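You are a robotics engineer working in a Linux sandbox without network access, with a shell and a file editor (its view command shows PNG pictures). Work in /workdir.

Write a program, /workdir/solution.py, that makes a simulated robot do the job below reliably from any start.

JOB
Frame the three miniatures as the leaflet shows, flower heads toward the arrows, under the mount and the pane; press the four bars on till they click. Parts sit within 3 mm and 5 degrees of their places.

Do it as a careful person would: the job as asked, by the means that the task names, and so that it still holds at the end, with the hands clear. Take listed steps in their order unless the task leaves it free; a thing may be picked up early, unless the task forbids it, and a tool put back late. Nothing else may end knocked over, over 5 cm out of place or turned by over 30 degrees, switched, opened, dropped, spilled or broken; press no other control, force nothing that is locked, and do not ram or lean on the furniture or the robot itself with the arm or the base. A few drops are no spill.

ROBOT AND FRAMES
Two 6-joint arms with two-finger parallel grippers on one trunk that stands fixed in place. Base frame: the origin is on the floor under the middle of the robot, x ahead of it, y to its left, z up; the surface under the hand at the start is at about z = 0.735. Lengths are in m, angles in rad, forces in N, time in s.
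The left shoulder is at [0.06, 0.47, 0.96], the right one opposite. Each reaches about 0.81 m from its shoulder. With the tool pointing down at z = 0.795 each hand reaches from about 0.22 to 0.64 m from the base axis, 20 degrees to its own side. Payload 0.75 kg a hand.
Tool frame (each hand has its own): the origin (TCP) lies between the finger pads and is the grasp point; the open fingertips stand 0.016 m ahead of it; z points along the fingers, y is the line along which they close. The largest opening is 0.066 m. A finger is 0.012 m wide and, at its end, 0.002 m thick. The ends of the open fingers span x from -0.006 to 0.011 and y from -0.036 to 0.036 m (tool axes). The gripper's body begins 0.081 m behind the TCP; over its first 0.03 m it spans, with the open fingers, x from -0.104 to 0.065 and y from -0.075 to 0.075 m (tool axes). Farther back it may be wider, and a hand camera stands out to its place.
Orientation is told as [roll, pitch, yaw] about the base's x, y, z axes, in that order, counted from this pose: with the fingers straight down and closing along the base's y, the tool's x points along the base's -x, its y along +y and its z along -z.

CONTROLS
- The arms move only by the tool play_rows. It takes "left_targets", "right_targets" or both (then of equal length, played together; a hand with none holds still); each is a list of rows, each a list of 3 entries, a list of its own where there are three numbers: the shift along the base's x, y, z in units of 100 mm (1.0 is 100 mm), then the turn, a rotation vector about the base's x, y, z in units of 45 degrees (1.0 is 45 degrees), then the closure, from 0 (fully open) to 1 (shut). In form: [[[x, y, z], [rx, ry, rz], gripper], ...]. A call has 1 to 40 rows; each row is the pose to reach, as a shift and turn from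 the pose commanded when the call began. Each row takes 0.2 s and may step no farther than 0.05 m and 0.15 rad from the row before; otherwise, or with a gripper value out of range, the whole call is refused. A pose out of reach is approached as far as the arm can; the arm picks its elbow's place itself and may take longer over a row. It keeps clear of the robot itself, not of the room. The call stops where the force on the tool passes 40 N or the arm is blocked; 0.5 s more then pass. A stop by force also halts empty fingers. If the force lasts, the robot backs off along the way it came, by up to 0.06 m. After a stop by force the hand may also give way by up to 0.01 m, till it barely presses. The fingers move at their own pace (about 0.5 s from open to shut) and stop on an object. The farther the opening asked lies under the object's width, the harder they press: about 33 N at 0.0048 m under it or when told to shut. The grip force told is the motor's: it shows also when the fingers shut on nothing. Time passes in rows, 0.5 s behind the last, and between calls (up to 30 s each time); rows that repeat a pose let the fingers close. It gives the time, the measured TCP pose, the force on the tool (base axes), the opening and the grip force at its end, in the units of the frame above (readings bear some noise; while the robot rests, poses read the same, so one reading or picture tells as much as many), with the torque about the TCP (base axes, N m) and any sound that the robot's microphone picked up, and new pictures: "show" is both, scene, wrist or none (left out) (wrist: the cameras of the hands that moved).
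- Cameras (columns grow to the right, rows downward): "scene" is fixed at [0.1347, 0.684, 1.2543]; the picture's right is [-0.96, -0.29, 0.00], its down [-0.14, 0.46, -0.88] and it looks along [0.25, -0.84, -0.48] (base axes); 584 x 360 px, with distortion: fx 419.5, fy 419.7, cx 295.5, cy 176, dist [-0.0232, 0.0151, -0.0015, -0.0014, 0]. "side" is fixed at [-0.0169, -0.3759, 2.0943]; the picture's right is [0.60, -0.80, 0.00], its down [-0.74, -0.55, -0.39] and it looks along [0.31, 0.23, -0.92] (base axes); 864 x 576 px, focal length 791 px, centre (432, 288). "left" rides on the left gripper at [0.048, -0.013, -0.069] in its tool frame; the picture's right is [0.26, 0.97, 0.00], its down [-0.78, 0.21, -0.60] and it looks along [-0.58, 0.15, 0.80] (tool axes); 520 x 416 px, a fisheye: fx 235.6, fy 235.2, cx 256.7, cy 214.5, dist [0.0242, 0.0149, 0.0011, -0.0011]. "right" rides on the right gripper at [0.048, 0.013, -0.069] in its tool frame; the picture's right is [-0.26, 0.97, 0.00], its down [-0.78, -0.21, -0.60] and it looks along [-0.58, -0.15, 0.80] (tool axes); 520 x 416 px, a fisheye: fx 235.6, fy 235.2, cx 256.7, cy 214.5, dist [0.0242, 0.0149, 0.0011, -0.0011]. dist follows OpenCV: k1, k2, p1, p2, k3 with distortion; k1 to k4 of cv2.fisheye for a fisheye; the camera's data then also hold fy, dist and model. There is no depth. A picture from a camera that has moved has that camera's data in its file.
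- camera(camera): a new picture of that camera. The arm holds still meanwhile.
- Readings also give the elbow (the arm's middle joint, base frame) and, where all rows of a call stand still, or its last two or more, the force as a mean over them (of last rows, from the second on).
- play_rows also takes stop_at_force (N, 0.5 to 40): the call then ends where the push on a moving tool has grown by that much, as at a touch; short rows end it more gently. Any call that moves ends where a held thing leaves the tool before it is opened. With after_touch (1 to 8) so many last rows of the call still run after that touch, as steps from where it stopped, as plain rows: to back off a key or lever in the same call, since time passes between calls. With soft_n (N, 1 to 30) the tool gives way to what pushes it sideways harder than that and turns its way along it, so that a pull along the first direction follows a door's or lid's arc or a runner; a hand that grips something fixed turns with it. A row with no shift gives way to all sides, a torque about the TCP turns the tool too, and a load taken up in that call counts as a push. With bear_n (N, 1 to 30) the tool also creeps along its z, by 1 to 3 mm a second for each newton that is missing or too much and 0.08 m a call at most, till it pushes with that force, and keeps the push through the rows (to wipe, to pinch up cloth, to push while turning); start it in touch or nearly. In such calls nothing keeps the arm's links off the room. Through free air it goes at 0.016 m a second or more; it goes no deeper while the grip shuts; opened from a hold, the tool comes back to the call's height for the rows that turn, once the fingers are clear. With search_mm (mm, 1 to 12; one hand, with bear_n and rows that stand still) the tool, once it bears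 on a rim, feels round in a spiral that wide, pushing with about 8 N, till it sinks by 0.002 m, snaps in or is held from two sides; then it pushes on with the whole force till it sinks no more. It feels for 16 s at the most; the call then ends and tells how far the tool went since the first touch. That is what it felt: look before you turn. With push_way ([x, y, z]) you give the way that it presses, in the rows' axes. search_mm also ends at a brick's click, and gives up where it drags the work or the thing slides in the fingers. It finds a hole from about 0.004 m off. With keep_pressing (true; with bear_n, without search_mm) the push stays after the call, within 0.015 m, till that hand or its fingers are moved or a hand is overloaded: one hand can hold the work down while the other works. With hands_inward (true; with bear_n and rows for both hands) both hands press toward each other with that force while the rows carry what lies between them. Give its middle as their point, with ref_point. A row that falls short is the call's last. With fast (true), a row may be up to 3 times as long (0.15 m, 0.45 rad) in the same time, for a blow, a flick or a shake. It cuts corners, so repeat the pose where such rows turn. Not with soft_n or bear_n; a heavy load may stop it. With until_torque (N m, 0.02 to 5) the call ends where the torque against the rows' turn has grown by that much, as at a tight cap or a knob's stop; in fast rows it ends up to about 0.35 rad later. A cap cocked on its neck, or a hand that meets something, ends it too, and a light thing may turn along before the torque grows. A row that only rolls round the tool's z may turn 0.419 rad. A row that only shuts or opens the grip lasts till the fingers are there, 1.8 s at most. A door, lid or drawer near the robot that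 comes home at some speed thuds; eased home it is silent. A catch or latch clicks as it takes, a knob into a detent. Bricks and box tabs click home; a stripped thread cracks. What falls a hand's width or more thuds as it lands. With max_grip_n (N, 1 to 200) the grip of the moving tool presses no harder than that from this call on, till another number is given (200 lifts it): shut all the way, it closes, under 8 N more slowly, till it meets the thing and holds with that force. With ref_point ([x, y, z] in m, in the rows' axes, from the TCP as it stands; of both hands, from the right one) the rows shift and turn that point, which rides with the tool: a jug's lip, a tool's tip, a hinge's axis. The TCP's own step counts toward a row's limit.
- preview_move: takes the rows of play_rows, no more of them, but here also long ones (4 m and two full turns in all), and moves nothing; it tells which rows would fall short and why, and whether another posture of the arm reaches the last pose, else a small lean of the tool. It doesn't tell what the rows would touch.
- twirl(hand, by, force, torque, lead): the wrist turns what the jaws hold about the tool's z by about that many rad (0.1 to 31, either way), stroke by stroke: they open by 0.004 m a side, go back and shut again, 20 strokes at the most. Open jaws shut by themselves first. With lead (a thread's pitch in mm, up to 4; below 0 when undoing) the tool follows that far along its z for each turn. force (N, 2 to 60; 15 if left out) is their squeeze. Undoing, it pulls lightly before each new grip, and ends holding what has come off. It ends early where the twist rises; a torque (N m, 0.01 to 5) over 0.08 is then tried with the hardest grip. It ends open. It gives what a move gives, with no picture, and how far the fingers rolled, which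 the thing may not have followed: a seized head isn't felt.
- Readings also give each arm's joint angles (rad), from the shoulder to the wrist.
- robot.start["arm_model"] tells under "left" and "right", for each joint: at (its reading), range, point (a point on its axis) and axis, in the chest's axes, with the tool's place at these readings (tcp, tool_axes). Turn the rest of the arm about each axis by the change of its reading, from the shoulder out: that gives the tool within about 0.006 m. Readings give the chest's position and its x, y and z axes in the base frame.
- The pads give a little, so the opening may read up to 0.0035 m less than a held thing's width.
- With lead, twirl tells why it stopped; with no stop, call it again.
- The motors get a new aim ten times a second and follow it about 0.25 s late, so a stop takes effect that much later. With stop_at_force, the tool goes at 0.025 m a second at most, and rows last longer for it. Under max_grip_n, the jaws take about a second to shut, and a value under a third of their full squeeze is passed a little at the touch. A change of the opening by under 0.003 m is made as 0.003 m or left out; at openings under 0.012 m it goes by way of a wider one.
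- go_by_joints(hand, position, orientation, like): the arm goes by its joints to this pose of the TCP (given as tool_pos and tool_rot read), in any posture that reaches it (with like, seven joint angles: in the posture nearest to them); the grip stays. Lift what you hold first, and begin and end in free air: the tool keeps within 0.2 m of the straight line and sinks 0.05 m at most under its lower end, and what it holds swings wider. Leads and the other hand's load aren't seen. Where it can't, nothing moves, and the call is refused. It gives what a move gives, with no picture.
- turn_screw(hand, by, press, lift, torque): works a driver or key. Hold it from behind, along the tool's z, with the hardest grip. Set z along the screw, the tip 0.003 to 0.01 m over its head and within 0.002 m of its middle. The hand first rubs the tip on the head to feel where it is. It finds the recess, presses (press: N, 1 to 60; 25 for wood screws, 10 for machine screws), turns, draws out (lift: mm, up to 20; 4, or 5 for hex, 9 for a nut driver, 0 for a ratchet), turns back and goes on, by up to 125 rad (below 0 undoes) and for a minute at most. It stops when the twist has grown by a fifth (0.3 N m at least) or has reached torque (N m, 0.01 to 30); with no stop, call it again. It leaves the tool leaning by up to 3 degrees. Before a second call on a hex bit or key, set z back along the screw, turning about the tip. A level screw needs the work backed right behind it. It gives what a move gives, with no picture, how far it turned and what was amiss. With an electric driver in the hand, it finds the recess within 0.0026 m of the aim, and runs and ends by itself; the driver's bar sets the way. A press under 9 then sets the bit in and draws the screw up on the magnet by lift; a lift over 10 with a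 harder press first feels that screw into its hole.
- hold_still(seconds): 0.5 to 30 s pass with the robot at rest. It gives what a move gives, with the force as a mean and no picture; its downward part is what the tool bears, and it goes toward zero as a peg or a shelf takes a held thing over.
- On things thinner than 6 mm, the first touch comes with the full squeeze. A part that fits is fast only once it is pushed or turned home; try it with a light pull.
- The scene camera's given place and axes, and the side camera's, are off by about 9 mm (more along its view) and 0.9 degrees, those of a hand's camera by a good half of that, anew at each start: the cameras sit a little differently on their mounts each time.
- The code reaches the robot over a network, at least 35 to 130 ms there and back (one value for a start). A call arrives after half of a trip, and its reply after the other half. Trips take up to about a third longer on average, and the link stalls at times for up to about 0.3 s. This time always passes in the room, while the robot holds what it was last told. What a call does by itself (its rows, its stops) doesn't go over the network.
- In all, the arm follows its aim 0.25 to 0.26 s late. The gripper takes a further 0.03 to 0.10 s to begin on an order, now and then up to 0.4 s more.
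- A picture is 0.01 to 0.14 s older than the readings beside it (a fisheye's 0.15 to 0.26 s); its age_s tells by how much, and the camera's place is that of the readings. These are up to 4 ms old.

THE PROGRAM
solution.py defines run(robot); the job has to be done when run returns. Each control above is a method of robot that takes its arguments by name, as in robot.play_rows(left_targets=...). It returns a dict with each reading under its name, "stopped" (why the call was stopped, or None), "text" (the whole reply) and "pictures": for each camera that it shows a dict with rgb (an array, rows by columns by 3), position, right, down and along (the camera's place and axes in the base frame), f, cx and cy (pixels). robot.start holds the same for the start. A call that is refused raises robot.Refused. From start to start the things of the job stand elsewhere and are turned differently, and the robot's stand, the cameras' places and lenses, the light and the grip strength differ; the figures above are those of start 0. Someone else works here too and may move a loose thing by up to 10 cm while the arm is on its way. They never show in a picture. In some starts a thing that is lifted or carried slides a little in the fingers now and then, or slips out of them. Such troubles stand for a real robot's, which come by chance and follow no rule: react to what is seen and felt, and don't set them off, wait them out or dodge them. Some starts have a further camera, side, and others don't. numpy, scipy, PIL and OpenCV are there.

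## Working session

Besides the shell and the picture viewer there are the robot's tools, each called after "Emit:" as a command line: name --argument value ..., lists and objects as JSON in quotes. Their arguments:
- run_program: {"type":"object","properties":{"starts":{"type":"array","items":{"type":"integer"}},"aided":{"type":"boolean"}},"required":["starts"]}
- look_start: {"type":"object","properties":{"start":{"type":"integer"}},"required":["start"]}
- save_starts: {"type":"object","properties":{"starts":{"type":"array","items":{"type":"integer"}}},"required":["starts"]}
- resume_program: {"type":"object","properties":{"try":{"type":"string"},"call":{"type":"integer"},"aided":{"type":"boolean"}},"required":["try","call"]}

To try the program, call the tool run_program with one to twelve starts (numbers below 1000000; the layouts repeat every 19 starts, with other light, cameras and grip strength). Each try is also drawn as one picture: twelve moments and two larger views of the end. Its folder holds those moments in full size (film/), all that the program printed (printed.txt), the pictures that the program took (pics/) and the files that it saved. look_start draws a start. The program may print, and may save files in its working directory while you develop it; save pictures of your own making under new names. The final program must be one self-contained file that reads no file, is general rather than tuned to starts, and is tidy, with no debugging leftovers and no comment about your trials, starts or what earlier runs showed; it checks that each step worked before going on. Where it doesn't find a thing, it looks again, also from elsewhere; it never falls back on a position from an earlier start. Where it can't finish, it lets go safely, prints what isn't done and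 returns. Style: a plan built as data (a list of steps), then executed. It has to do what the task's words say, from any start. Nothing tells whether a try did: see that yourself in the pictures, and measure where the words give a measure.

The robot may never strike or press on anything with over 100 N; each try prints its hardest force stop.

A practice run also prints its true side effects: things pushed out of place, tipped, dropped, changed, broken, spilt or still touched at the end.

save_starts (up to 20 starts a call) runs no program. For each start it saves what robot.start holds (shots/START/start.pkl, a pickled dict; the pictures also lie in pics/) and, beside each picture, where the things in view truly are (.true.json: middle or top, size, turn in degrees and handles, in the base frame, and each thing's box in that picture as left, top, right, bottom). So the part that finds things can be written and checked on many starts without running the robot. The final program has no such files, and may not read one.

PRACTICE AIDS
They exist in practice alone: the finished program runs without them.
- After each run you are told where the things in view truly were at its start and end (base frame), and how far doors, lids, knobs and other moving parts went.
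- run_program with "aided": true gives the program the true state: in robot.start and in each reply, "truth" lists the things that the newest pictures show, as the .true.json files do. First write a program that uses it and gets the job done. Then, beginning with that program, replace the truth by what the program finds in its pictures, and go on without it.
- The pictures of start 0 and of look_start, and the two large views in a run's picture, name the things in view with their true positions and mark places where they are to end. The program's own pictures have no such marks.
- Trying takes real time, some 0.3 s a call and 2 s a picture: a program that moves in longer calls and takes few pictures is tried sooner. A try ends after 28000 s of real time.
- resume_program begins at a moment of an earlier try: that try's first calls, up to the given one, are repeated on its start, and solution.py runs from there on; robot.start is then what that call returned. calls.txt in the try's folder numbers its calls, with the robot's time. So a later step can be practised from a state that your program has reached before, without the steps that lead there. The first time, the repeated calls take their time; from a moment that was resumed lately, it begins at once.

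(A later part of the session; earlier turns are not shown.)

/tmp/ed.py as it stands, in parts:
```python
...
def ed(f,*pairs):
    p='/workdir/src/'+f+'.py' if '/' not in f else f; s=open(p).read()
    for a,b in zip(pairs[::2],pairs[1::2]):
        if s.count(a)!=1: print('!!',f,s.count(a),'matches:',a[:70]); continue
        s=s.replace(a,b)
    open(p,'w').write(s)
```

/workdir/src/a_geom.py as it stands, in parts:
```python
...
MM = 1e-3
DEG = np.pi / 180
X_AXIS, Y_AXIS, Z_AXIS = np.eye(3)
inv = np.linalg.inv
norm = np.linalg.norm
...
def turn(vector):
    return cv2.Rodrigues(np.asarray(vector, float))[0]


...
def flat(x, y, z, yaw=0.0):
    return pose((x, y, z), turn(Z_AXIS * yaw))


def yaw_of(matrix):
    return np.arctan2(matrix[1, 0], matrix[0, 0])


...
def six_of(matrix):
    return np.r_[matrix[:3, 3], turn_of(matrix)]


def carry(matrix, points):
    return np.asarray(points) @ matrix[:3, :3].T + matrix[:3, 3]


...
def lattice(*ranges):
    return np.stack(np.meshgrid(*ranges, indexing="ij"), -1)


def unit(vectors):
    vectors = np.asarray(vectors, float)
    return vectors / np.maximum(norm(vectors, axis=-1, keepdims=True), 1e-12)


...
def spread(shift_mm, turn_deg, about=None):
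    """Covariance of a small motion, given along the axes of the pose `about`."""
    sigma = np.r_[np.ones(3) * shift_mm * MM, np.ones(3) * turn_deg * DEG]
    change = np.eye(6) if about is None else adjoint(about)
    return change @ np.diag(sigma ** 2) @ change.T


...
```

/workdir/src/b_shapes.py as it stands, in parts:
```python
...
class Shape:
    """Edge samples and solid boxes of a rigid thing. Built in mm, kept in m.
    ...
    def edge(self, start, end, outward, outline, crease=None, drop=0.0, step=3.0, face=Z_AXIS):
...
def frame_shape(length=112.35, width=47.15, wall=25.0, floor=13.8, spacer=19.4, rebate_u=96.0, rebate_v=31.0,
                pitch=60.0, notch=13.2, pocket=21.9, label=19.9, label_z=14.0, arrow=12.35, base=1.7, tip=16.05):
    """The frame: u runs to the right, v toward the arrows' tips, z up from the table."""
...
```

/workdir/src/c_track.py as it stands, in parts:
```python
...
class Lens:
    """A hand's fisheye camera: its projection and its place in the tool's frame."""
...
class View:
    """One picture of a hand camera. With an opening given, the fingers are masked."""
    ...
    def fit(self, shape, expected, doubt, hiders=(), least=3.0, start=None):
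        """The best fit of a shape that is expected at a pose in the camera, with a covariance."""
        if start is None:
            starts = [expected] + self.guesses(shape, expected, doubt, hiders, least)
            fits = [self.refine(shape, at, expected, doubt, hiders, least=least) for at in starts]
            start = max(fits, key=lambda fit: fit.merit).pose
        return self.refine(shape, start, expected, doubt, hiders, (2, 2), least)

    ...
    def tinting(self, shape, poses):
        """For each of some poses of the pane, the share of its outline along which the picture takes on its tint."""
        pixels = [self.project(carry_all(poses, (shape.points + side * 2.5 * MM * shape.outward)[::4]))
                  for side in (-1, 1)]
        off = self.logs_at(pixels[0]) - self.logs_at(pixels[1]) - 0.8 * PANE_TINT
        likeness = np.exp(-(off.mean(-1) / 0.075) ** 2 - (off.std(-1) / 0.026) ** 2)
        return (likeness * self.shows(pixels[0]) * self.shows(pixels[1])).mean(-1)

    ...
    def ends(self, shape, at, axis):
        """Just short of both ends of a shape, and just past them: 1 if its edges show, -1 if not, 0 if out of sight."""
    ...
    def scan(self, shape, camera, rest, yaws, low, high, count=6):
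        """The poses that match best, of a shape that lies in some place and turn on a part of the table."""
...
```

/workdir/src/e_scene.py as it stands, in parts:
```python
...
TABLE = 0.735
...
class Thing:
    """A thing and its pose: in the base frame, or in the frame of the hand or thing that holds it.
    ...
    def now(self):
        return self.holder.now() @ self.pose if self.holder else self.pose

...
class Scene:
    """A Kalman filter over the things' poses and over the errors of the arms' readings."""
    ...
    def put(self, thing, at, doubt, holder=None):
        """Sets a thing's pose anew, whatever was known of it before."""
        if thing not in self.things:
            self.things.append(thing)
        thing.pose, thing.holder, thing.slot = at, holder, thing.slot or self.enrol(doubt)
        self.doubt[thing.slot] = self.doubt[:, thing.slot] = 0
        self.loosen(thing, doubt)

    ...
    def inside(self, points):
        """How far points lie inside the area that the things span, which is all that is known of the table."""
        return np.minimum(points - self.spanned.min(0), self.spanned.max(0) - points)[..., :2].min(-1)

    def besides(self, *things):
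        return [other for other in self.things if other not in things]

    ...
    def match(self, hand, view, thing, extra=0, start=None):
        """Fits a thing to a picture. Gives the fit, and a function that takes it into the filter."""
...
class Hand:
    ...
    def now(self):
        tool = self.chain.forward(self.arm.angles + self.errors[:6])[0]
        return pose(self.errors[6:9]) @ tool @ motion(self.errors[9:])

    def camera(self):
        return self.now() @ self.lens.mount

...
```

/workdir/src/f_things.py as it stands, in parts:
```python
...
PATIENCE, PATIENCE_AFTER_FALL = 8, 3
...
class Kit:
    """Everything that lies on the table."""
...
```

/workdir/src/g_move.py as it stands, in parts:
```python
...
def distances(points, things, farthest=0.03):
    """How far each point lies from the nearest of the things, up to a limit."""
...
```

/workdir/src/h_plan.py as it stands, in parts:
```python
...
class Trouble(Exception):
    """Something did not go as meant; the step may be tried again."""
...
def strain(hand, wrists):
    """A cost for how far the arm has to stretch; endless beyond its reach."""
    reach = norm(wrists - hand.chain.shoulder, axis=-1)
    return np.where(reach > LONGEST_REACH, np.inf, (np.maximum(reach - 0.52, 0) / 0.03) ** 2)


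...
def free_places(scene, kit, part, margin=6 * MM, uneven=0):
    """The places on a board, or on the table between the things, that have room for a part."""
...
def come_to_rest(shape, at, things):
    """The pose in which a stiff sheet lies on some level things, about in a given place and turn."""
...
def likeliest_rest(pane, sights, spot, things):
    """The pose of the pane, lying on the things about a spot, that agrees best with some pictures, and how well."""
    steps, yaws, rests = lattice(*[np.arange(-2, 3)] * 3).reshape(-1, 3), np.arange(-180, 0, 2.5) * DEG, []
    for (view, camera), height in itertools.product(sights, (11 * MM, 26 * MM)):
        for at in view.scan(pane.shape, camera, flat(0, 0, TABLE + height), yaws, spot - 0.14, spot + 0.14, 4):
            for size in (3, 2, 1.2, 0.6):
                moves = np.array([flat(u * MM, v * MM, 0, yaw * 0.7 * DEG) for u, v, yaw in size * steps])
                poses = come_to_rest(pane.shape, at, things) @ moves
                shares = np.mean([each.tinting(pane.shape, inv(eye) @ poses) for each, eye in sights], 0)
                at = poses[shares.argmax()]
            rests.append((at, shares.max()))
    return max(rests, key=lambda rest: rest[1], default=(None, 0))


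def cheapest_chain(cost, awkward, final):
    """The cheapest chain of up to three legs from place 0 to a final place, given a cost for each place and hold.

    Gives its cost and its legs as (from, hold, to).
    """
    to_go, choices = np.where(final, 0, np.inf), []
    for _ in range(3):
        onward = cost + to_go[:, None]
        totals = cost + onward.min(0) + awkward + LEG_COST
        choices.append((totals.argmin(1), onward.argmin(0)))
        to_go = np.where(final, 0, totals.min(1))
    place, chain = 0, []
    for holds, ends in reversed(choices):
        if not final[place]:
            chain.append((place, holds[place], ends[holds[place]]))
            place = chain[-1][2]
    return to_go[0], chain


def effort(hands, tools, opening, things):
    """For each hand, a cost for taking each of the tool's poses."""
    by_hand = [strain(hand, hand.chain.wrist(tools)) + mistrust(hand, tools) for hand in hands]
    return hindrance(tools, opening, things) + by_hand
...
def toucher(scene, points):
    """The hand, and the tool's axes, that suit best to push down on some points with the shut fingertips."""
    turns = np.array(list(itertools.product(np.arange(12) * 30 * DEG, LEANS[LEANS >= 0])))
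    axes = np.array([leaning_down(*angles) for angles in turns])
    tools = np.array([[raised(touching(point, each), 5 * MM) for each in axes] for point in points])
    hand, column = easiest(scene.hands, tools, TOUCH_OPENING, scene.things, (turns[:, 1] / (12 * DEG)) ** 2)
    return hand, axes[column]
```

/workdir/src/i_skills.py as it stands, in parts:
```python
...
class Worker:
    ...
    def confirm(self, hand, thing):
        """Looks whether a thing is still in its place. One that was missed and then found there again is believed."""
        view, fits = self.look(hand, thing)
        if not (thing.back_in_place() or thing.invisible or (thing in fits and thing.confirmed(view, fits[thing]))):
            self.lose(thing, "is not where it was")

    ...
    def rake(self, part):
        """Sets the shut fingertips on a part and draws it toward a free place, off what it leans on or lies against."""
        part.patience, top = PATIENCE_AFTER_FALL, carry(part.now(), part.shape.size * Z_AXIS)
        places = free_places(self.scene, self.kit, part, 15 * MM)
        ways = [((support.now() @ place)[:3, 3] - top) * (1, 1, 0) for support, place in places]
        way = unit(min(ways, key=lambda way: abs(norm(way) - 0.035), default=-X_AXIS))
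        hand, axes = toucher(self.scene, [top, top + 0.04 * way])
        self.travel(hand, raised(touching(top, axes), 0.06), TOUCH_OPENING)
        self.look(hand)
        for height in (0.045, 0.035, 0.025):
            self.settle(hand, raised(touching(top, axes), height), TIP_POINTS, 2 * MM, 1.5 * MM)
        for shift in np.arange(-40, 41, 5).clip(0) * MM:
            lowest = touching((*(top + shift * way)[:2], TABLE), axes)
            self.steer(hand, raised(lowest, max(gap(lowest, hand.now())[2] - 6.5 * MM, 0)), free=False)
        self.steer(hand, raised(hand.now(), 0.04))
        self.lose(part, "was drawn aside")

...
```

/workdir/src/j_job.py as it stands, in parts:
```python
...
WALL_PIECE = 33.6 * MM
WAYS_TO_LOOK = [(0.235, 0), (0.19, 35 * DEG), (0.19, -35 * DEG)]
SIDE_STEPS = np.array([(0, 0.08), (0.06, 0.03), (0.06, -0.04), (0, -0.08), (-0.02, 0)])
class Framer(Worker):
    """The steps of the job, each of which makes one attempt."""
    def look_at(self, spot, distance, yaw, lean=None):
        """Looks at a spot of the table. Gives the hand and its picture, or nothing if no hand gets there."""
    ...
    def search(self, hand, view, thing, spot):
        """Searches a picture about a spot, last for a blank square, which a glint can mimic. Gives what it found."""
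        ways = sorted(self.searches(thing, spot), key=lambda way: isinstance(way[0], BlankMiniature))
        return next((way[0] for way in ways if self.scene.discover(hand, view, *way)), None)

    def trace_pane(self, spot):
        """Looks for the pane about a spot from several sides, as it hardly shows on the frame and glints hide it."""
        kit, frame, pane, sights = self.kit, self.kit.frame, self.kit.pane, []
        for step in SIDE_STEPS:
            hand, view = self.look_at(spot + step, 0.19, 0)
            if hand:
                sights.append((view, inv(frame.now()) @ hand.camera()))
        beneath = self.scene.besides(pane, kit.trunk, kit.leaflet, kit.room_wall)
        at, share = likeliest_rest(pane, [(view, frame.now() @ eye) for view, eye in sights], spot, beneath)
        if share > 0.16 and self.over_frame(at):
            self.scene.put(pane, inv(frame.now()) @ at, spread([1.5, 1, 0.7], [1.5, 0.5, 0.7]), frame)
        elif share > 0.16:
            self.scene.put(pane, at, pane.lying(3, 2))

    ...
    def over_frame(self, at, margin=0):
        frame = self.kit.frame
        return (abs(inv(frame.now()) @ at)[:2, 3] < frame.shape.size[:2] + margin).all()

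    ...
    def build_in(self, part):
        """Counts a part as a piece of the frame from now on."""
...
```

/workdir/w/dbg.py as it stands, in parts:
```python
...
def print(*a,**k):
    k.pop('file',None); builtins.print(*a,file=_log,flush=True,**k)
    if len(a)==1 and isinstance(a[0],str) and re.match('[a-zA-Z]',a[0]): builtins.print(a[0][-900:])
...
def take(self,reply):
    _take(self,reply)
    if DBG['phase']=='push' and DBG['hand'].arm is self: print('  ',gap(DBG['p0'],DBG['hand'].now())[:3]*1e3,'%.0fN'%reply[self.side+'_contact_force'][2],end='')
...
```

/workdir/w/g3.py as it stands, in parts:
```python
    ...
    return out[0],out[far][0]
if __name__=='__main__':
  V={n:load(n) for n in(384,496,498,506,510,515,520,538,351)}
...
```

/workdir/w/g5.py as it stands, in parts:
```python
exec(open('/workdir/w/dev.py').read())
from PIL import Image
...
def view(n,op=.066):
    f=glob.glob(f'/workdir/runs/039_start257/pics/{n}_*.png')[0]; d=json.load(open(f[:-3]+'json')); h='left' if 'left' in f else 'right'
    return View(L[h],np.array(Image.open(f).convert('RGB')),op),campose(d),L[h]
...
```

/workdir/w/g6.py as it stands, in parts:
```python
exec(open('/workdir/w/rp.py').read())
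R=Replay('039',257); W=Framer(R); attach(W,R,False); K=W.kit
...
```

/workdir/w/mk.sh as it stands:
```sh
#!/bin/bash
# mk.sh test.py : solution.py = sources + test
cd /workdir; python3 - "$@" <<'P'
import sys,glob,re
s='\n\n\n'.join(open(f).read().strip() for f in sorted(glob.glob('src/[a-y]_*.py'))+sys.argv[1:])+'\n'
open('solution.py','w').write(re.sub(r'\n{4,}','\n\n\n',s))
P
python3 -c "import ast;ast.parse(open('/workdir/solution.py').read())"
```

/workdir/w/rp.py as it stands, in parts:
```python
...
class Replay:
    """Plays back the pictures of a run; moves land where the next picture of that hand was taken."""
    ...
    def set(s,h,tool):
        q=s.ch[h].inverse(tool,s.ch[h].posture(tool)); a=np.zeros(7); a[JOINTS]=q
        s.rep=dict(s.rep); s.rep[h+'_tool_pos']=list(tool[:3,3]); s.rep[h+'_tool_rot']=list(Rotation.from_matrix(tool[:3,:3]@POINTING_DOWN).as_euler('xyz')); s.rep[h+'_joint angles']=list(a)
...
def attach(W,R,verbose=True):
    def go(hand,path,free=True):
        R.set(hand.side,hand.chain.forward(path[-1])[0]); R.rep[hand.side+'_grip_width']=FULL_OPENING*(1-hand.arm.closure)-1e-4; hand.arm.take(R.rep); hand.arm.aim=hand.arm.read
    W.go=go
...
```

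```bash
cd /workdir; cat > w/lp.py <<'E'
exec(open('/workdir/w/rp.py').read())
def load(run,S,n,W=None):
    """A Framer with the scene as it was believed at look n, its hand and view."""
    d=pickle.load(open(f'/workdir/runs/{run}_start{S}/L{n:03d}.pkl','rb'))
    R=W.hands[0].robot if W else Replay(run,S); W=W or Framer(R); K=W.kit; h=W.hands[d['side']=='right']
    R.set(h.side,d['tool']); R.rep[h.side+'_grip_width']=d['opening']; h.arm.take(R.rep); h.errors[:]=0; h.lens.mount=d['mount']; h.lens.masks={}
    h.errors[9:]=six_of(inv(h.now())@d['tool'])
    W.scene.doubt[h.slot]=W.scene.doubt[:,h.slot]=0; W.scene.doubt[h.slot,h.slot]=block_diag(np.eye(9)*1e-8,spread(.6,.25))
    every={t.name:t for t in [K.table,K.trunk,K.room_wall,K.frame,K.leaflet,*K.boards,*K.parts,*K.upsets]}
    W.scene.things=[]; K.frame.shape=frame_shape()
    for name,(at,holder) in sorted(d['things'].items(),key=lambda kv:kv[1][1] is not None):
        t=every[name]; hold=h if holder=='hand' else every.get(holder)
        W.scene.put(t,inv(hold.now())@at if hold else at,spread(.3,.2),hold)
        if len(t.shape.points): W.scene.spanned=np.vstack([W.scene.spanned,carry(at,t.shape.hull)])
    for name,at in d['seated'].items():
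        p=every[name]; p.seats=p.seats or (at,); W.scene.put(p,at,spread(.3,.2),K.frame); W.build_in(p)
    for b in K.boards:
        if b in W.scene.things and b.now()[1,3]*np.sign(np.mean([x.now()[1,3] for x in K.boards if x in W.scene.things])+0)==0: pass
    rgb=cv2.imdecode(d['rgb'],1)
    return W,h,View(h.lens,rgb,d['opening'])
E
cat > w/g7.py <<'E'
exec(open('/workdir/w/lp.py').read())
W=None
_m=Scene.match
def m(s,hand,view,thing,*a,**k):
    f,acc=_m(s,hand,view,thing,*a,**k)
    if V and f.share>.5: print('      fit',(hand.camera()@f.pose)[:3,3]*1e3,f.found,'%.2f'%f.share)
    return f,acc
Scene.match=m
_rec=Thing.recognised
def rec(s,view,fit,sides):
    o=_rec(s,view,fit,sides)
    if V: print('   rec',fit.found,'%.2f'%fit.share,sides,[view.ends(s.shape,fit.pose,a)[1] for a in(X_AXIS,Y_AXIS)])
    return o
Thing.recognised=rec
V=len(sys.argv)>1
for n in (119,120,121,122,123,127):
    W,h,v=load('041',306,n,W); K=W.kit; K.mount.lost_at=flat(.42,.02,.8); t=time.time()
    f=W.search(h,v,K.mount,np.array([.42,.02])); print(n,f and (f.now()[:3,3]*1e3,yaw_of(f.now())/DEG,np.arccos(f.now()[2,2])/DEG),'%.1fs'%(time.time()-t))
E
export OMP_NUM_THREADS=1 OPENBLAS_NUM_THREADS=1; python3 w/g7.py v; cat src/b_shapes.py | sed -n 1,140p
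```

```text
      fit [436.63  43.43 750.5 ] 80 0.79
      fit [431.52  96.78 749.08] 74 0.58
      fit [445.93 -14.45 745.91] 38 0.54
      fit [433.62 -19.75 767.68] 68 0.55
      fit [455.93 -14.21 741.51] 31 0.50
      fit [433.76 -20.07 767.57] 68 0.55
      fit [432.37  41.08 757.83] 104 0.91
      fit [433.42 102.67 743.69] 73 0.66
      fit [440.14 -15.76 751.62] 66 0.62
      fit [439.5   69.24 737.03] 65 0.56
119 None 4.6s
      fit [447.62  -8.29 743.48] 28 0.53
      fit [433.65 109.16 746.23] 15 0.70
      fit [434.17 -19.65 765.01] 68 0.58
      fit [443.28 -10.5  746.18] 42 0.59
120 None 4.1s
      fit [435.05 -18.88 763.05] 103 0.60
      fit [432.08  40.83 758.76] 139 0.96
      fit [428.83 100.67 754.41] 69 0.81
      fit [442.11  13.26 745.84] 48 0.52
      fit [434.95 -18.8  764.05] 111 0.60
      fit [435.12 -18.79 763.38] 113 0.60
      fit [432.22  40.92 758.43] 141 0.96
      fit [429.71 100.93 751.94] 70 0.81
121 None 4.4s
      fit [445.42 -16.69 751.18] 34 0.53
      fit [445.11  44.02 743.11] 30 0.65
      fit [447.35  20.31 743.57] 25 0.50
      fit [435.26 -18.79 762.7 ] 55 0.60
      fit [435.35 -19.03 762.89] 57 0.60
122 None 3.7s
      fit [438.7   48.21 743.31] 62 0.76
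      fit [433.03 107.42 744.84] 40 0.61
      fit [434.16 -20.84 766.74] 80 0.51
      fit [432.14  41.29 758.43] 105 0.90
      fit [429.67 102.21 751.54] 49 0.77
      fit [438.13 -16.7  756.56] 66 0.63
123 None 4.0s
127 None 3.6s
# ---------------------------------------------------------------- shapes of the things

BRIGHT = unit([1, 1, 1])
DARK = -BRIGHT
WOODEN = unit([1, 0.2, -1])
BROWN = unit([-0.1, -1, -1])
GREENER = unit([-1, 0.95, 0])
TINTED = unit([-1, 0.7, 0.3])
GOLDEN = unit([1, 0.8, -0.6])
GILT_END = unit([0.25, 0.5, -1])
UNSEEN = np.zeros(3)
PANE_TINT = np.array([-0.18, -0.1, -0.08], np.float32)
FLOWER_HUES = {"pink": unit([0.4, -0.45, 0.05]), "purple": unit([-0.1, -0.2, 0.3]), "yellow": unit([0.6, 0.3, -0.9])}
FLOWER_RADII = {"pink": 7 * MM, "purple": 9.6 * MM, "yellow": 7 * MM}
FLOWER_HEAD = 4.7 * MM * Y_AXIS


class Shape:
    """Edge samples and solid boxes of a rigid thing. Built in mm, kept in m.

    Each sample lies on the rim of a face. It has the colour step onto that face for the case that
    the rim is an outline, and for the case that the wall below the rim is in sight. `firm` is the
    size of a clear step, in the logarithm of the colours, and the steps are kept divided by it.
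    """

    def __init__(self, firm=0.3, glassy=False, plain=False):
        self.samples, self.boxes = [], []
        self.firm, self.glassy, self.plain = firm, glassy, plain

    def edge(self, start, end, outward, outline, crease=None, drop=0.0, step=3.0, face=Z_AXIS):
        start, end = np.array(start, float), np.array(end, float)
        length = norm(end - start)
        trim = min(1.5, length / 4)
        count = max(1, round((length - 2 * trim) / step))
        crease = outline if crease is None else crease
        along = (end - start) / length
        for at in trim + (np.arange(count) + 0.5) * (length - 2 * trim) / count:
            self.samples.append(np.r_[(start + at * along) * MM, along, outward, face, outline / self.firm,
                                      crease / self.firm, drop * MM, length / count * MM])

    def rim(self, u0, u1, v0, v1, z, outline, crease=None, drop=0.0, step=3.0, hole=False, sides="uUvV"):
        """The chosen sides of a level rectangle, or of a rectangular hole."""
        lines = {"u": ((u0, v0), (u0, v1), -X_AXIS), "U": ((u1, v0), (u1, v1), X_AXIS),
                 "v": ((u0, v0), (u1, v0), -Y_AXIS), "V": ((u0, v1), (u1, v1), Y_AXIS)}
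        for side in sides:
            start, end, outward = lines[side]
            self.edge((*start, z), (*end, z), -outward if hole else outward, outline, crease, drop, step)

    def box(self, u0, u1, v0, v1, z0, z1):
        self.boxes.append(np.array([[u0, v0, z0], [u1, v1, z1]]) * MM)

    def done(self):
        self.samples = np.array(self.samples).reshape(-1, 20)
        self.points, self.along, self.outward, self.face, self.outline, self.crease = (
            self.samples[:, k:k + 3] for k in range(0, 18, 3))
        self.drop, self.spacing = self.samples[:, 18], self.samples[:, 19]
        self.boxes = np.array(self.boxes).reshape(-1, 2, 3)
        self.size = np.abs(self.points).max(0, initial=0)
        self.corners = self.size * np.array(list(itertools.product((-1, 1), (-1, 1), (0,))))
        extents = np.vstack([self.points, *self.boxes])
        self.hull = np.array(list(itertools.product(*zip(extents.min(0), extents.max(0)))))
        return self

    def topped(self, other, at):
        """This shape with another one lying squarely on it: less the edges that are then covered."""
        upper = other.samples.copy()
        upper[:, :12] = (upper[:, :12].reshape(-1, 3) @ at[:3, :3].T).reshape(-1, 12)
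        upper[:, :3] += at[:3, 3]
        boxes = np.sort(carry(at, other.boxes), 1)
        beyond = np.maximum(boxes[:, 0] - self.points[:, None], self.points[:, None] - boxes[:, 1])[..., :2]
        covered = (beyond < MM).all(2).any(1) & (self.points[:, 2] < boxes[:, 1, 2].max())
        shape = Shape()
        shape.samples, shape.boxes = np.vstack([self.samples[~covered], upper]), np.vstack([self.boxes, boxes])
        return shape.done()

    def likeness(self, rise, contrast):
        """How well colour steps agree with those of edges: about 1 where they do."""
        if self.glassy:
            off = rise - PANE_TINT
            return 1.4 * np.exp(-(off * off) @ np.full(3, 1 / 0.13 ** 2, np.float32)) * contrast.any(-1)
        contrast = contrast.astype(np.float32)
        return np.tanh(rise @ contrast if contrast.ndim == 1 else (rise * contrast).sum(1))

    def distance(self, points):
        """How far each point lies outside the boxes."""
        beyond = np.maximum(self.boxes[:, 0] - points[:, None], points[:, None] - self.boxes[:, 1])
        return (norm(np.maximum(beyond, 0), axis=2) + np.minimum(beyond.max(2), 0)).min(1, initial=1.0)

    def hides(self, eye, points, grow):
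        """Which points lie behind the boxes (grown by a margin), seen from the eye."""
        way = points - eye
        way = np.where(np.abs(way) < 1e-9, 1e-9, way)[:, None]
        low, high = (self.boxes[:, 0] - grow - eye) / way, (self.boxes[:, 1] + grow - eye) / way
        enter, leave = np.minimum(low, high).max(2), np.maximum(low, high).min(2)
        return ((enter < leave) & (enter < 1) & (leave > 0)).any(1)


def frame_shape(length=112.35, width=47.15, wall=25.0, floor=13.8, spacer=19.4, rebate_u=96.0, rebate_v=31.0,
                pitch=60.0, notch=13.2, pocket=21.9, label=19.9, label_z=14.0, arrow=12.35, base=1.7, tip=16.05):
    """The frame: u runs to the right, v toward the arrows' tips, z up from the table."""
    shape = Shape(firm=0.8)
    shape.box(-length, length, -width, width, 0, floor)
    middles = (-pitch, 0, pitch)
    cuts = [-length] + [middle + side * notch for middle in middles for side in (-1, 1)] + [length]
    for side, outer, inner in ((-1, "v", "V"), (1, "V", "v")):
        v0, v1 = sorted((side * rebate_v, side * width))
        for u0, u1 in zip(cuts[::2], cuts[1::2]):
            shape.box(u0, u1, v0, v1, floor, wall)
            shape.rim(u0, u1, v0, v1, wall, DARK, BRIGHT, wall, sides=outer)
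            shape.rim(max(u0, -rebate_u), min(u1, rebate_u), v0, v1, wall, DARK, BRIGHT, wall - spacer, sides=inner)
            shape.rim(u0, u1, v0, v1, wall, UNSEEN, BRIGHT, wall - floor,
                      sides="u" * (u0 > -length) + "U" * (u1 < length))
        v0, v1 = sorted((side * pocket, side * rebate_v))
        for middle in middles:
            shape.rim(middle - notch, middle + notch, -width, width, floor, DARK, BRIGHT, floor, sides=outer)
            for way, free in ((-1, "U"), (1, "u")):
                u0, u1 = sorted((middle + way * notch, middle + way * pocket))
                shape.box(u0, u1, v0, v1, floor, spacer)
                shape.rim(u0, u1, v0, v1, spacer, BRIGHT, BRIGHT, spacer - floor, sides=free)
                shape.rim(u0, u1, v0, v1, spacer, UNSEEN, BRIGHT, spacer - floor, sides=inner)
    for side, outer, inner in ((-1, "u", "U"), (1, "U", "u")):
        u0, u1 = sorted((side * rebate_u, side * length))
        shape.box(u0, u1, -rebate_v, rebate_v, floor, wall)
        shape.rim(u0, u1, -width, width, wall, DARK, BRIGHT, wall, sides=outer)
        shape.rim(u0, u1, -rebate_v, rebate_v, wall, DARK, BRIGHT, wall - spacer, sides=inner)
    cuts = [-rebate_u] + [middle + side * pocket for middle in middles for side in (-1, 1)] + [rebate_u]
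    for u0, u1 in zip(cuts[::2], cuts[1::2]):
        shape.box(u0, u1, -rebate_v, rebate_v, floor, spacer)
        shape.rim(u0, u1, -pocket, pocket, spacer, UNSEEN, BRIGHT, spacer - floor,
                  sides="u" * (u0 > -rebate_u) + "U" * (u1 < rebate_u))
    for middle in middles:
        shape.rim(middle - label, middle + label, -label, label, label_z, BRIGHT)
        corners = np.array([(middle - arrow, base, label_z), (middle + arrow, base, label_z), (middle, tip, label_z)])
        for start, end in zip(corners, np.roll(corners, -1, 0)):
            shape.edge(start, end, unit(np.cross(end - start, Z_AXIS)), DARK, step=2)
    for u, v in itertools.product((-1, 1), repeat=2):
        for pin_u, pin_v in ((85 * u, 37 * v), (102 * u, 15 * v)):
            shape.box(pin_u - 3, pin_u + 3, pin_v - 3, pin_v + 3, wall, wall + 6)
    return shape.done()
```

```bash
cd /workdir; cat > w/g8.py <<'E'
exec(open('/workdir/w/dev.py').read())
from multiprocessing import Pool
class T:
    def __init__(s,name,at,boxes): s.at=at; s.shape=Shape(); s.shape.boxes=boxes
    def now(s): return s.at
PANE=Kit().pane
def one(f):
    d=pickle.load(open(f,'rb'))
    if d['true'] is None: return ''
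    sights=[]
    for l,rgb,clear,eye in d['sights']:
        L=Lens.__new__(Lens); L.__dict__.update(l); v=View(L,rgb); v.clear=clear; sights.append((v,eye))
    t=time.time(); at,s=likeliest_rest(PANE,sights,d['spot'],[T(*x) for x in d['things']]); e=inv(inv(d['frame'])@at)@d['true']
    return '%s share %.2f err %s yaw %.1f tilt %.0f/%s  %.0fs'%(f[19:].replace('start',''),s,(e[:2,3]*1e3).round(0),(yaw_of(e)/DEG+90)%180-90,np.arccos(at[2,2])/DEG,d['tilt'],time.time()-t)
if __name__=='__main__':
    fs=[f for f in sorted(glob.glob('/workdir/runs/041_start*/T*.pkl')) if not('305' in f and int(f[-6:-4])>3)]
    with Pool(int(sys.argv[1])) as p:
        for l in p.imap(one,fs): print(l,flush=True)
E
nproc; export OMP_NUM_THREADS=1 OPENBLAS_NUM_THREADS=1; time python3 w/g8.py $(nproc) | tee w/o2.txt
```

```text
2
tart300/T01.pkl share 0.41 err [ 2. -1.] yaw 0.3 tilt 23/21  10s
tart300/T02.pkl share 0.39 err [-1.  2.] yaw 1.2 tilt 24/28  11s
tart300/T03.pkl share 0.51 err [ 1. -2.] yaw 1.6 tilt 14/15  10s
tart301/T01.pkl share 0.63 err [1. 1.] yaw -0.1 tilt 6/6  7s
tart301/T02.pkl share 0.50 err [ 1. -0.] yaw 0.1 tilt 4/5  7s
tart301/T03.pkl share 0.26 err [0. 4.] yaw -0.1 tilt 24/22  7s
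tart301/T04.pkl share 0.45 err [-1.  1.] yaw -0.5 tilt 21/22  7s
tart301/T05.pkl share 0.46 err [-0.  1.] yaw -0.7 tilt 21/22  7s
tart301/T06.pkl share 0.45 err [-1.  1.] yaw -0.7 tilt 21/22  7s
tart301/T07.pkl share 0.35 err [25. -2.] yaw -0.5 tilt 2/2  7s
tart302/T01.pkl share 0.42 err [1. 2.] yaw -0.8 tilt 7/7  9s
tart302/T02.pkl share 0.30 err [22.  2.] yaw 2.7 tilt 14/5  10s
tart302/T03.pkl share 0.24 err [-0. -1.] yaw -1.1 tilt 5/3  9s
tart303/T01.pkl share 0.57 err [-0. -0.] yaw 0.2 tilt 0/0  9s
tart303/T02.pkl share 0.30 err [ 1. -1.] yaw -1.6 tilt 3/3  10s
tart304/T01.pkl share 0.59 err [ 2. -1.] yaw 0.4 tilt 4/4  10s
tart304/T02.pkl share 0.35 err [1. 2.] yaw 1.9 tilt 13/13  9s
tart304/T03.pkl share 0.40 err [0. 2.] yaw 1.0 tilt 13/13  9s
tart304/T04.pkl share 0.22 err [-0. -2.] yaw 0.6 tilt 4/4  9s
tart305/T01.pkl share 0.65 err [-0. -1.] yaw 0.2 tilt 6/6  9s
tart305/T02.pkl share 0.24 err [2. 8.] yaw 3.6 tilt 27/33  9s
tart305/T03.pkl share 0.36 err [1. 6.] yaw 5.1 tilt 30/33  9s
tart307/T01.pkl share 0.32 err [-0.  1.] yaw -0.5 tilt 5/5  9s
tart307/T02.pkl share 0.31 err [ 0. -0.] yaw -1.4 tilt 3/3  10s
tart308/T01.pkl share 0.22 err [ 4. -5.] yaw -2.5 tilt 14/13  7s
tart308/T02.pkl share 0.44 err [2. 0.] yaw 0.8 tilt 14/13  10s
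tart308/T03.pkl share 0.46 err [3. 0.] yaw 1.5 tilt 14/13  10s
tart308/T04.pkl share 0.45 err [2. 0.] yaw 1.7 tilt 14/13  11s
tart308/T05.pkl share 0.45 err [3. 1.] yaw 2.3 tilt 14/13  12s
tart308/T06.pkl share 0.31 err [20.  1.] yaw 0.6 tilt 13/13  12s
tart308/T07.pkl share 0.32 err [21.  1.] yaw 1.1 tilt 12/13  13s
tart308/T08.pkl share 0.50 err [-0.  1.] yaw -0.4 tilt 3/3  13s
tart308/T09.pkl share 0.29 err [1. 1.] yaw 0.6 tilt 3/3  10s
tart309/T01.pkl share 0.26 err [-0.  0.] yaw 0.0 tilt 5/5  13s
tart309/T02.pkl share 0.21 err [-1.  1.] yaw 0.2 tilt 3/3  13s
tart310/T01.pkl share 0.49 err [1. 2.] yaw -1.5 tilt 5/5  12s
tart310/T02.pkl share 0.43 err [-1.  1.] yaw -0.1 tilt 3/3  13s
tart310/T03.pkl share 0.45 err [-1.  1.] yaw -0.2 tilt 3/3  13s
tart310/T04.pkl share 0.49 err [-2.  1.] yaw 0.4 tilt 11/11  12s
tart310/T05.pkl share 0.49 err [-1.  2.] yaw 0.0 tilt 11/11  12s
tart310/T06.pkl share 0.48 err [-0.  1.] yaw 1.2 tilt 10/10  13s
tart310/T07.pkl share 0.56 err [-1.  1.] yaw -1.5 tilt 11/12  13s
tart310/T08.pkl share 0.57 err [-1.  1.] yaw -1.3 tilt 11/12  13s
tart311/T01.pkl share 0.58 err [2. 1.] yaw -1.3 tilt 6/6  13s
tart311/T02.pkl share 0.43 err [2. 0.] yaw 2.7 tilt 14/13  12s
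tart311/T03.pkl share 0.46 err [1. 0.] yaw -0.3 tilt 3/3  13s
real	7m52.654s
user	7m46.555s
sys	0m0.758s
```

```bash
cd /workdir; cat w/ed.py; diff -rq src w/old10; grep -n "frame_area\|0.16" src/j_job.py; ls runs | tail -3
```

```text
import sys
def ed(f,*pairs):
    p='/workdir/src/'+f+'.py' if '/' not in f else f; s=open(p).read()
    for a,b in zip(pairs[::2],pairs[1::2]):
        if s.count(a)!=1: print('!!',f,s.count(a),'matches:',a[:70]); continue
        s=s.replace(a,b)
    open(p,'w').write(s)
Files src/c_track.py and w/old10/c_track.py differ
Files src/e_scene.py and w/old10/e_scene.py differ
Files src/f_things.py and w/old10/f_things.py differ
Files src/h_plan.py and w/old10/h_plan.py differ
Files src/i_skills.py and w/old10/i_skills.py differ
Files src/j_job.py and w/old10/j_job.py differ
41:            frame_area = kit.frame.now()[:2, 3] + [[-0.14], [0.14]]
44:            yield thing, *frame_area, alike, not thing.shape.glassy, kit.frame
46:                yield upset, *frame_area, alike + sides, True, kit.frame
64:        if share > 0.16 and self.over_frame(at):
66:        elif share > 0.16:
131:        for distance, yaw in ((0.165, 0), (0.18, 20 * DEG), (0.18, -20 * DEG)):
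041_start309
041_start310
041_start311
```

```bash
cd /workdir/w; cp -r ../src old11; python3 - <<'E'
from ed import ed
ed('j_job',
'''            frame_area = kit.frame.now()[:2, 3] + [[-0.14], [0.14]]
''','''            frame_area = kit.frame.now()[:2, 3] + np.array([[-1], [1]]) * (0.125 + 0.7 * thing.shape.size[0])
''',
'''        kit, frame, pane, sights = self.kit, self.kit.frame, self.kit.pane, []
        for step in SIDE_STEPS:
''','''        kit, frame, pane, sights = self.kit, self.kit.frame, self.kit.pane, []
        if hand := self.look_at(frame.now()[:2, 3], 0.2, 0)[0]:
            self.confirm(hand, frame)
        for step in SIDE_STEPS:
''',
'''        if share > 0.16 and self.over_frame(at):
''','''        if share > PANE_SHARE and self.over_frame(at):
''',
'''        elif share > 0.16:
''','''        elif share > PANE_SHARE:
''',
'''WAYS_TO_LOOK = ''','''PANE_SHARE = 0.185
WAYS_TO_LOOK = ''')
ed('h_plan',
'''    """The pose of the pane, lying on the things about a spot, that agrees best with some pictures, and how well."""
    steps, yaws, rests = lattice(*[np.arange(-2, 3)] * 3).reshape(-1, 3), np.arange(-180, 0, 2.5) * DEG, []
    for (view, camera), height in itertools.product(sights, (11 * MM, 26 * MM)):
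        for at in view.scan(pane.shape, camera, flat(0, 0, TABLE + height), yaws, spot - 0.14, spot + 0.14, 4):
            for size in (3, 2, 1.2, 0.6):
                moves = np.array([flat(u * MM, v * MM, 0, yaw * 0.7 * DEG) for u, v, yaw in size * steps])
                poses = come_to_rest(pane.shape, at, things) @ moves
                shares = np.mean([each.tinting(pane.shape, inv(eye) @ poses) for each, eye in sights], 0)
                at = poses[shares.argmax()]
            rests.append((at, shares.max()))
    return max(rests, key=lambda rest: rest[1], default=(None, 0))
''','''    """The pose of the pane, lying on the things about a spot, that agrees best with some pictures, and how well.

    Its long edges count most, so the best pose is tried again at other places along its length.
    """
    steps, yaws = lattice(*[np.arange(-2, 3)] * 3).reshape(-1, 3), np.arange(-180, 0, 2.5) * DEG

    def polished(at):
        for size in (3, 2, 1.2, 0.6):
            moves = np.array([flat(u * MM, v * MM, 0, yaw * 0.7 * DEG) for u, v, yaw in size * steps])
            poses = come_to_rest(pane.shape, at, things) @ moves
            shares = np.mean([view.tinting(pane.shape, inv(camera) @ poses) for view, camera in sights], 0)
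            at = poses[shares.argmax()]
        return at, shares.max()

    def best(starts):
        return max(map(polished, starts), key=lambda rest: rest[1], default=(np.eye(4), 0))

    at, share = best(at for (view, camera), height in itertools.product(sights, (11 * MM, 26 * MM)) for at
                     in view.scan(pane.shape, camera, flat(0, 0, TABLE + height), yaws, spot - 0.14, spot + 0.14, 4))
    return best(at @ flat(u * MM, 0, 0) for u in range(-40, 41, 10) if share)


def open_way(scene, part):
    """The way in which a part is best drawn along the table: clear of the things, off the edge and within reach."""
    others = [thing for thing in scene.besides(part) if len(thing.shape.points)]
    outline = carry(part.now(), part.shape.points) * (1, 1, 0) + (TABLE + 10 * MM) * Z_AXIS

    def merit(way):
        room = np.mean([distances(outline + shift * way, others) for shift in (0.01, 0.025, 0.04)])
        end = outline.mean(0) + 0.04 * way
        far = min(strain(hand, end + 0.2 * Z_AXIS - 0.06 * X_AXIS).clip(0, 8) for hand in scene.hands)
        return room + 0.3 * min(scene.inside(end), 0.05) - far * MM

    return max((turn(Z_AXIS * yaw) @ X_AXIS for yaw in np.arange(16) * np.pi / 8), key=merit)
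''')
ed('i_skills',
'''        """Sets the shut fingertips on a part and draws it toward a free place, off what it leans on or lies against."""
        part.patience, top = PATIENCE_AFTER_FALL, carry(part.now(), part.shape.size * Z_AXIS)
        places = free_places(self.scene, self.kit, part, 15 * MM)
        ways = [((support.now() @ place)[:3, 3] - top) * (1, 1, 0) for support, place in places]
        way = unit(min(ways, key=lambda way: abs(norm(way) - 0.035), default=-X_AXIS))
''','''        """Sets the shut fingertips on a part and draws it into the open, off what it leans on or lies against."""
        part.patience = PATIENCE_AFTER_FALL
        top, way = carry(part.now(), part.shape.size * Z_AXIS), open_way(self.scene, part)
''')
E
cd /workdir; cat > w/g9.py <<'E'
exec(open('/workdir/w/lp.py').read())
import re
for S in (305,301,308,304,309):
    try: R=Replay('041',S)
    except Exception as e: print(S,'no start',type(e)); continue
    n=0
    for l in open(f'/workdir/runs/041_start{S}/log.txt'):
        if m:=re.match(r' L(\d+)',l): n=int(m[1])
        if m:=re.match(r'== rake (.*?) \[',l):
            W,h,v=load('041',S,n+1); p=next(t for t in W.scene.things if t.name==m[1]); w=open_way(W.scene,p); F=W.kit.frame.now()
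            print(S,n,m[1],p.now()[:3,3]*1e3,'tilt dir',p.now()[:2,2],'frame',F[:2,3]*1e3,'way',w,end=' ')
            top=carry(p.now(),p.shape.size*Z_AXIS)
            try: print(toucher(W.scene,[top,top+.04*w])[0].side)
            except Trouble as t: print(t)
E
export OMP_NUM_THREADS=1 OPENBLAS_NUM_THREADS=1; python3 w/g7.py; sed -i 's/    with Pool(int(sys.argv\[1\])) as p:/    fs=[f for f in fs if any(a in f for a in sys.argv[1:])]\n    if 1:/; s/p.imap(one,fs)/map(one,fs)/' w/g8.py; python3 w/g8.py 301/T07 302/T02 308/T06 308/T07 305/T02
```

```text
119 (array([431.78,  40.71, 759.07]), np.float64(-87.61463128059826), np.float64(7.039949414744663)) 3.9s
120 None 5.2s
121 None 5.4s
122 None 4.5s
123 None 5.0s
127 None 4.6s
tart301/T07.pkl share 0.54 err [ 0. -1.] yaw -0.1 tilt 2/2  10s
tart302/T02.pkl share 0.29 err [14.  1.] yaw 2.8 tilt 14/5  13s
tart305/T02.pkl share 0.24 err [2. 8.] yaw 3.7 tilt 27/33  13s
tart308/T06.pkl share 0.45 err [ 2. -0.] yaw 1.3 tilt 14/13  13s
tart308/T07.pkl share 0.44 err [3. 1.] yaw 2.2 tilt 14/13  13s
```

Emit:
save_starts --starts '[301,304,308,309]'

```text
shots/301: start.pkl, pics/000_scene.true.json, pics/000_right.true.json, pics/000_left.true.json, pics/000_side.true.json
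shots/304: start.pkl, pics/000_scene.true.json, pics/000_right.true.json, pics/000_left.true.json, pics/000_side.true.json
shots/308: start.pkl, pics/000_scene.true.json, pics/000_right.true.json, pics/000_left.true.json, pics/000_side.true.json
shots/309: start.pkl, pics/000_scene.true.json, pics/000_right.true.json, pics/000_left.true.json, pics/000_side.true.json
```

```bash
cd /workdir; export OMP_NUM_THREADS=1 OPENBLAS_NUM_THREADS=1; timeout 300 python3 w/g9.py
```

```text
305 121 pane [454.18  31.57 758.77] tilt dir [0.49 0.11] frame [404.32 -33.61] way [0.71 0.71 0.  ] left
305 165 pane [461.59  28.12 736.44] tilt dir [-0.01  0.01] frame [385.61 -36.82] way [0.38 0.92 0.  ] left
305 181 pane [450.94  32.75 740.08] tilt dir [0.25 0.13] frame [385.25 -36.74] way [0.71 0.71 0.  ] left
305 246 pane [438.11  35.77 759.2 ] tilt dir [0.33 0.14] frame [384.07 -36.58] way [0.71 0.71 0.  ] left
301 187 pane [575.24  36.09 749.08] tilt dir [0.36 0.  ] frame [502.48 -24.74] way [ 0.92 -0.38  0.  ] no hand gets there
308 140 pane [533.46  83.68 771.24] tilt dir [0.12 0.15] frame [495.19 -33.05] way [0.38 0.92 0.  ] left
304 81 yellow miniature [370.74 -46.22 738.63] tilt dir [-0.01  0.01] frame [ 452.48 -129.01] way [-1.  0.  0.] right
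309 109 yellow miniature [397.05  56.04 756.48] tilt dir [0.12 0.12] frame [411.8  -74.11] way [-0.92  0.38  0.  ] left
```

```bash
cd /workdir/w; python3 - <<'E'
from ed import ed
s=open('/workdir/src/h_plan.py').read()
a=s.index('def open_way'); b=s.index('def cheapest_chain')
s=s[:a]+s[b:]
s=s.rstrip()+'''


def raker(scene, part, top):
    """The way, the hand and the tool's axes to draw a part along the table: clear of the things and off the edge."""
    others = [thing for thing in scene.besides(part) if len(thing.shape.points)]
    outline = carry(part.now(), part.shape.points) * (1, 1, 0) + (TABLE + 10 * MM) * Z_AXIS

    def merit(way):
        room = np.mean([distances(outline + shift * way, others) for shift in (0.01, 0.025, 0.04)])
        far = min(strain(hand, top + 0.04 * way + (-0.06, 0, 0.2)).clip(0, 8) for hand in scene.hands)
        return room + 0.3 * min(scene.inside(top + 0.04 * way), 0.05) - far * MM

    for way in sorted((turn(Z_AXIS * yaw) @ X_AXIS for yaw in np.arange(16) * np.pi / 8), key=merit, reverse=True):
        with suppress(Trouble):
            return way, *toucher(scene, [top, top + 0.04 * way])
    raise Trouble(f"no hand gets to the {part.name}")
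'''
open('/workdir/src/h_plan.py','w').write(s)
ed('i_skills','''        part.patience = PATIENCE_AFTER_FALL
        top, way = carry(part.now(), part.shape.size * Z_AXIS), open_way(self.scene, part)
        hand, axes = toucher(self.scene, [top, top + 0.04 * way])
''','''        part.patience, top = PATIENCE_AFTER_FALL, carry(part.now(), part.shape.size * Z_AXIS)
        way, hand, axes = raker(self.scene, part, top)
''')
s=open('g9.py').read()
s=s.replace("w=open_way(W.scene,p)","w=raker(W.scene,p,carry(p.now(),p.shape.size*Z_AXIS))[0]")
open('g9.py','w').write(s)
E
cd /workdir; export OMP_NUM_THREADS=1 OPENBLAS_NUM_THREADS=1; timeout 300 python3 w/g9.py; grep -nE "^(==|#|[a-zA-Z])|TRACE|TRUTH|found|>>" runs/041_start301/log.txt | cut -c1-200 | tail -42; cat src/a_geom.py | head -30
```

```text
305 121 pane [454.18  31.57 758.77] tilt dir [0.49 0.11] frame [404.32 -33.61] way [0.71 0.71 0.  ] left
305 165 pane [461.59  28.12 736.44] tilt dir [-0.01  0.01] frame [385.61 -36.82] way [0.38 0.92 0.  ] left
305 181 pane [450.94  32.75 740.08] tilt dir [0.25 0.13] frame [385.25 -36.74] way [0.71 0.71 0.  ] left
305 246 pane [438.11  35.77 759.2 ] tilt dir [0.33 0.14] frame [384.07 -36.58] way [0.71 0.71 0.  ] left
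301 187 pane [575.24  36.09 749.08] tilt dir [0.36 0.  ] frame [502.48 -24.74] way [1. 0. 0.] left
308 140 pane [533.46  83.68 771.24] tilt dir [0.12 0.15] frame [495.19 -33.05] way [0.38 0.92 0.  ] left
304 81 yellow miniature [370.74 -46.22 738.63] tilt dir [-0.01  0.01] frame [ 452.48 -129.01] way [-1.  0.  0.] right
309 109 yellow miniature [397.05  56.04 756.48] tilt dir [0.12 0.12] frame [411.8  -74.11] way [-0.92  0.38  0.  ] left
275:   found mount [521.5  18.7 763. ] -88 tilt 9
276:== pick mount right grip [ 5.3  0.  11.5] lean 30 roll 0 on table from [521.5  18.7 763. ] to [521.5  18.7 763. ]
291:== lay mount right grip [ 5.1 -0.1 11.1] lean 30 roll -0 on frame from [521.7  20.2 796.1] to [502.7 -24.9 755.2]
319:   TRUTH green window mount [508. -29. 756.] -89.0 0
321:== pick pane left grip [-70.2   0.   13. ] lean 25 roll 0 on table from [621.7 255.2 749.4] to [621.7 255.2 749.4]
336:== lay pane left grip [-71.1   0.1  12.7] lean 25 roll -0 on frame from [623.7 255.2 777.6] to [502.6 -24.8 757.2]
337:#### DROP pane row 5 of 14 191 mm before the end
338:lay the pane in: the pane slipped out of the left hand
339:   TRUTH clear pane [612. 162. 748.] -88.0 6
344:   TRACE share 0.63 in frame [-191.3  106.7   10.6] yaw 1.0 tilt 5.7  true [-190.2  107.3   12. ] yaw 1.0 tilt 6
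345:== pick pane left grip [-9.3  0.  11.8] lean 35 roll 0 on table from [604.6 169.  746.2] to [604.6 169.  746.2]
360:== lay pane left grip [-7.5  0.1 11.6] lean 35 roll 0 on frame from [603.6 166.7 776.3] to [502.6 -24.7 757.2]
361:#### DROP pane row 4 of 11 146 mm before the end
362:lay the pane in: the pane slipped out of the left hand
363:   TRUTH clear pane [590. 109. 744.] -88.0 5
368:   TRACE share 0.50 in frame [-138.8   84.6    6.9] yaw 0.9 tilt 4.5  true [-137.5   84.4    8. ] yaw 1.0 tilt 5
369:== pick pane left grip [-9.3  0.  11.8] lean 35 roll 0 on table from [583.8 116.1 742.5] to [583.8 116.1 742.5]
384:== lay pane left grip [-9.7 -0.  12.4] lean 35 roll -0 on frame from [581.2 115.4 774.1] to [502.5 -24.7 757.2]
385:#### DROP pane row 6 of 9 21 mm before the end
386:lay the pane in: the pane slipped out of the left hand
387:   TRUTH clear pane [582.  31. 750.] -84.0 22
392:   TRACE share 0.26 in frame [-59.4  71.7  16.3] yaw 4.4 tilt 23.9  true [-59.7  75.1  14. ] yaw 5.0 tilt 22
393:lay the pane in: the pane cannot be got at where it seemed to lie
398:   TRACE share 0.45 in frame [-59.   73.9  14.4] yaw 4.9 tilt 21.1  true [-59.7  75.1  14. ] yaw 5.0 tilt 22
399:lay the pane in: the pane cannot be got at where it seemed to lie
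404:   TRACE share 0.46 in frame [-59.6  73.7  14.6] yaw 5.0 tilt 21.0  true [-59.7  75.1  14. ] yaw 5.0 tilt 22
405:lay the pane in: the pane cannot be got at where it seemed to lie
410:   TRACE share 0.45 in frame [-58.9  73.6  14.6] yaw 5.0 tilt 21.0  true [-59.7  75.1  14. ] yaw 5.0 tilt 22
411:== rake pane [574.7  36.  750. ]
431:free what cannot be taken up: the pane was drawn aside
432:   TRUTH clear pane [585.  30. 739.] -89.0 2
437:   TRACE share 0.35 in frame [-84.1  79.4   3.1] yaw 0.5 tilt 2.2  true [-58.6  78.    3. ] yaw 0.0 tilt 2
438:== pick pane left grip [-64.2   0.   13. ] lean 25 roll 0 on table from [579.8  61.3 738.6] to [579.8  61.3 738.6]
441:lay the pane in: the pane lies otherwise than it seemed from afar
442:== pick pane left grip [-71.3   0.   12.5] lean 30 roll 0 on table from [579.2  36.7 738. ] to [579.2  36.7 738. ]
457:== lay pane left grip [-72.   -0.   12.8] lean 31 roll -0 on frame from [579.4  35.8 769.9] to [502.3 -24.4 757.2]
471:   TRUTH clear pane [507. -30. 758.] -89.0 0
473:== touch frame [ 30. -40.  25.] left lean 25
477:== touch frame [-30.  40.  25.] left lean 25
481:== touch frame [ 0.  0. 24.] left lean 25
487:Done.
488:robot time 991 real 1698 cpu 258 looks 214
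"""Frames three miniatures as the leaflet shows, lays the mount and the pane on them and presses the four bars on.

The hands' cameras fit the edges of the things' shapes. A Kalman filter takes these fits in, and so learns both where
the things lie and how far the arms' readings are off. The plan at the end of the file is a list of steps, each with
its own check; the first step that is not done is the one to be tried next.
"""
import copy
import itertools
from contextlib import suppress
from dataclasses import dataclass, replace
from functools import partial
from typing import Callable

import cv2
import numpy as np
from scipy.linalg import block_diag
from scipy.ndimage import gaussian_filter1d
from scipy.spatial import ConvexHull
from scipy.spatial.transform import Rotation

MM = 1e-3
DEG = np.pi / 180
X_AXIS, Y_AXIS, Z_AXIS = np.eye(3)
inv = np.linalg.inv
norm = np.linalg.norm


# ---------------------------------------------------------------- rigid motions

def turn(vector):
```

```bash
cd /workdir; w/mk.sh; awk 'length>120' solution.py; python3 -m pyflakes solution.py 2>&1 | head; grep -nE "print\(|open\(|pickle|truth|imwrite" solution.py; wc -l solution.py; cp solution.py w/final_042.py
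```

```text
python3.13: No module named pyflakes
2400:            print(f"{step.name}: {trouble}")
2403:    print("Not done: " + "; ".join(step.name for step in plan if not step.done()) if step else "Done.")
2403 solution.py
```

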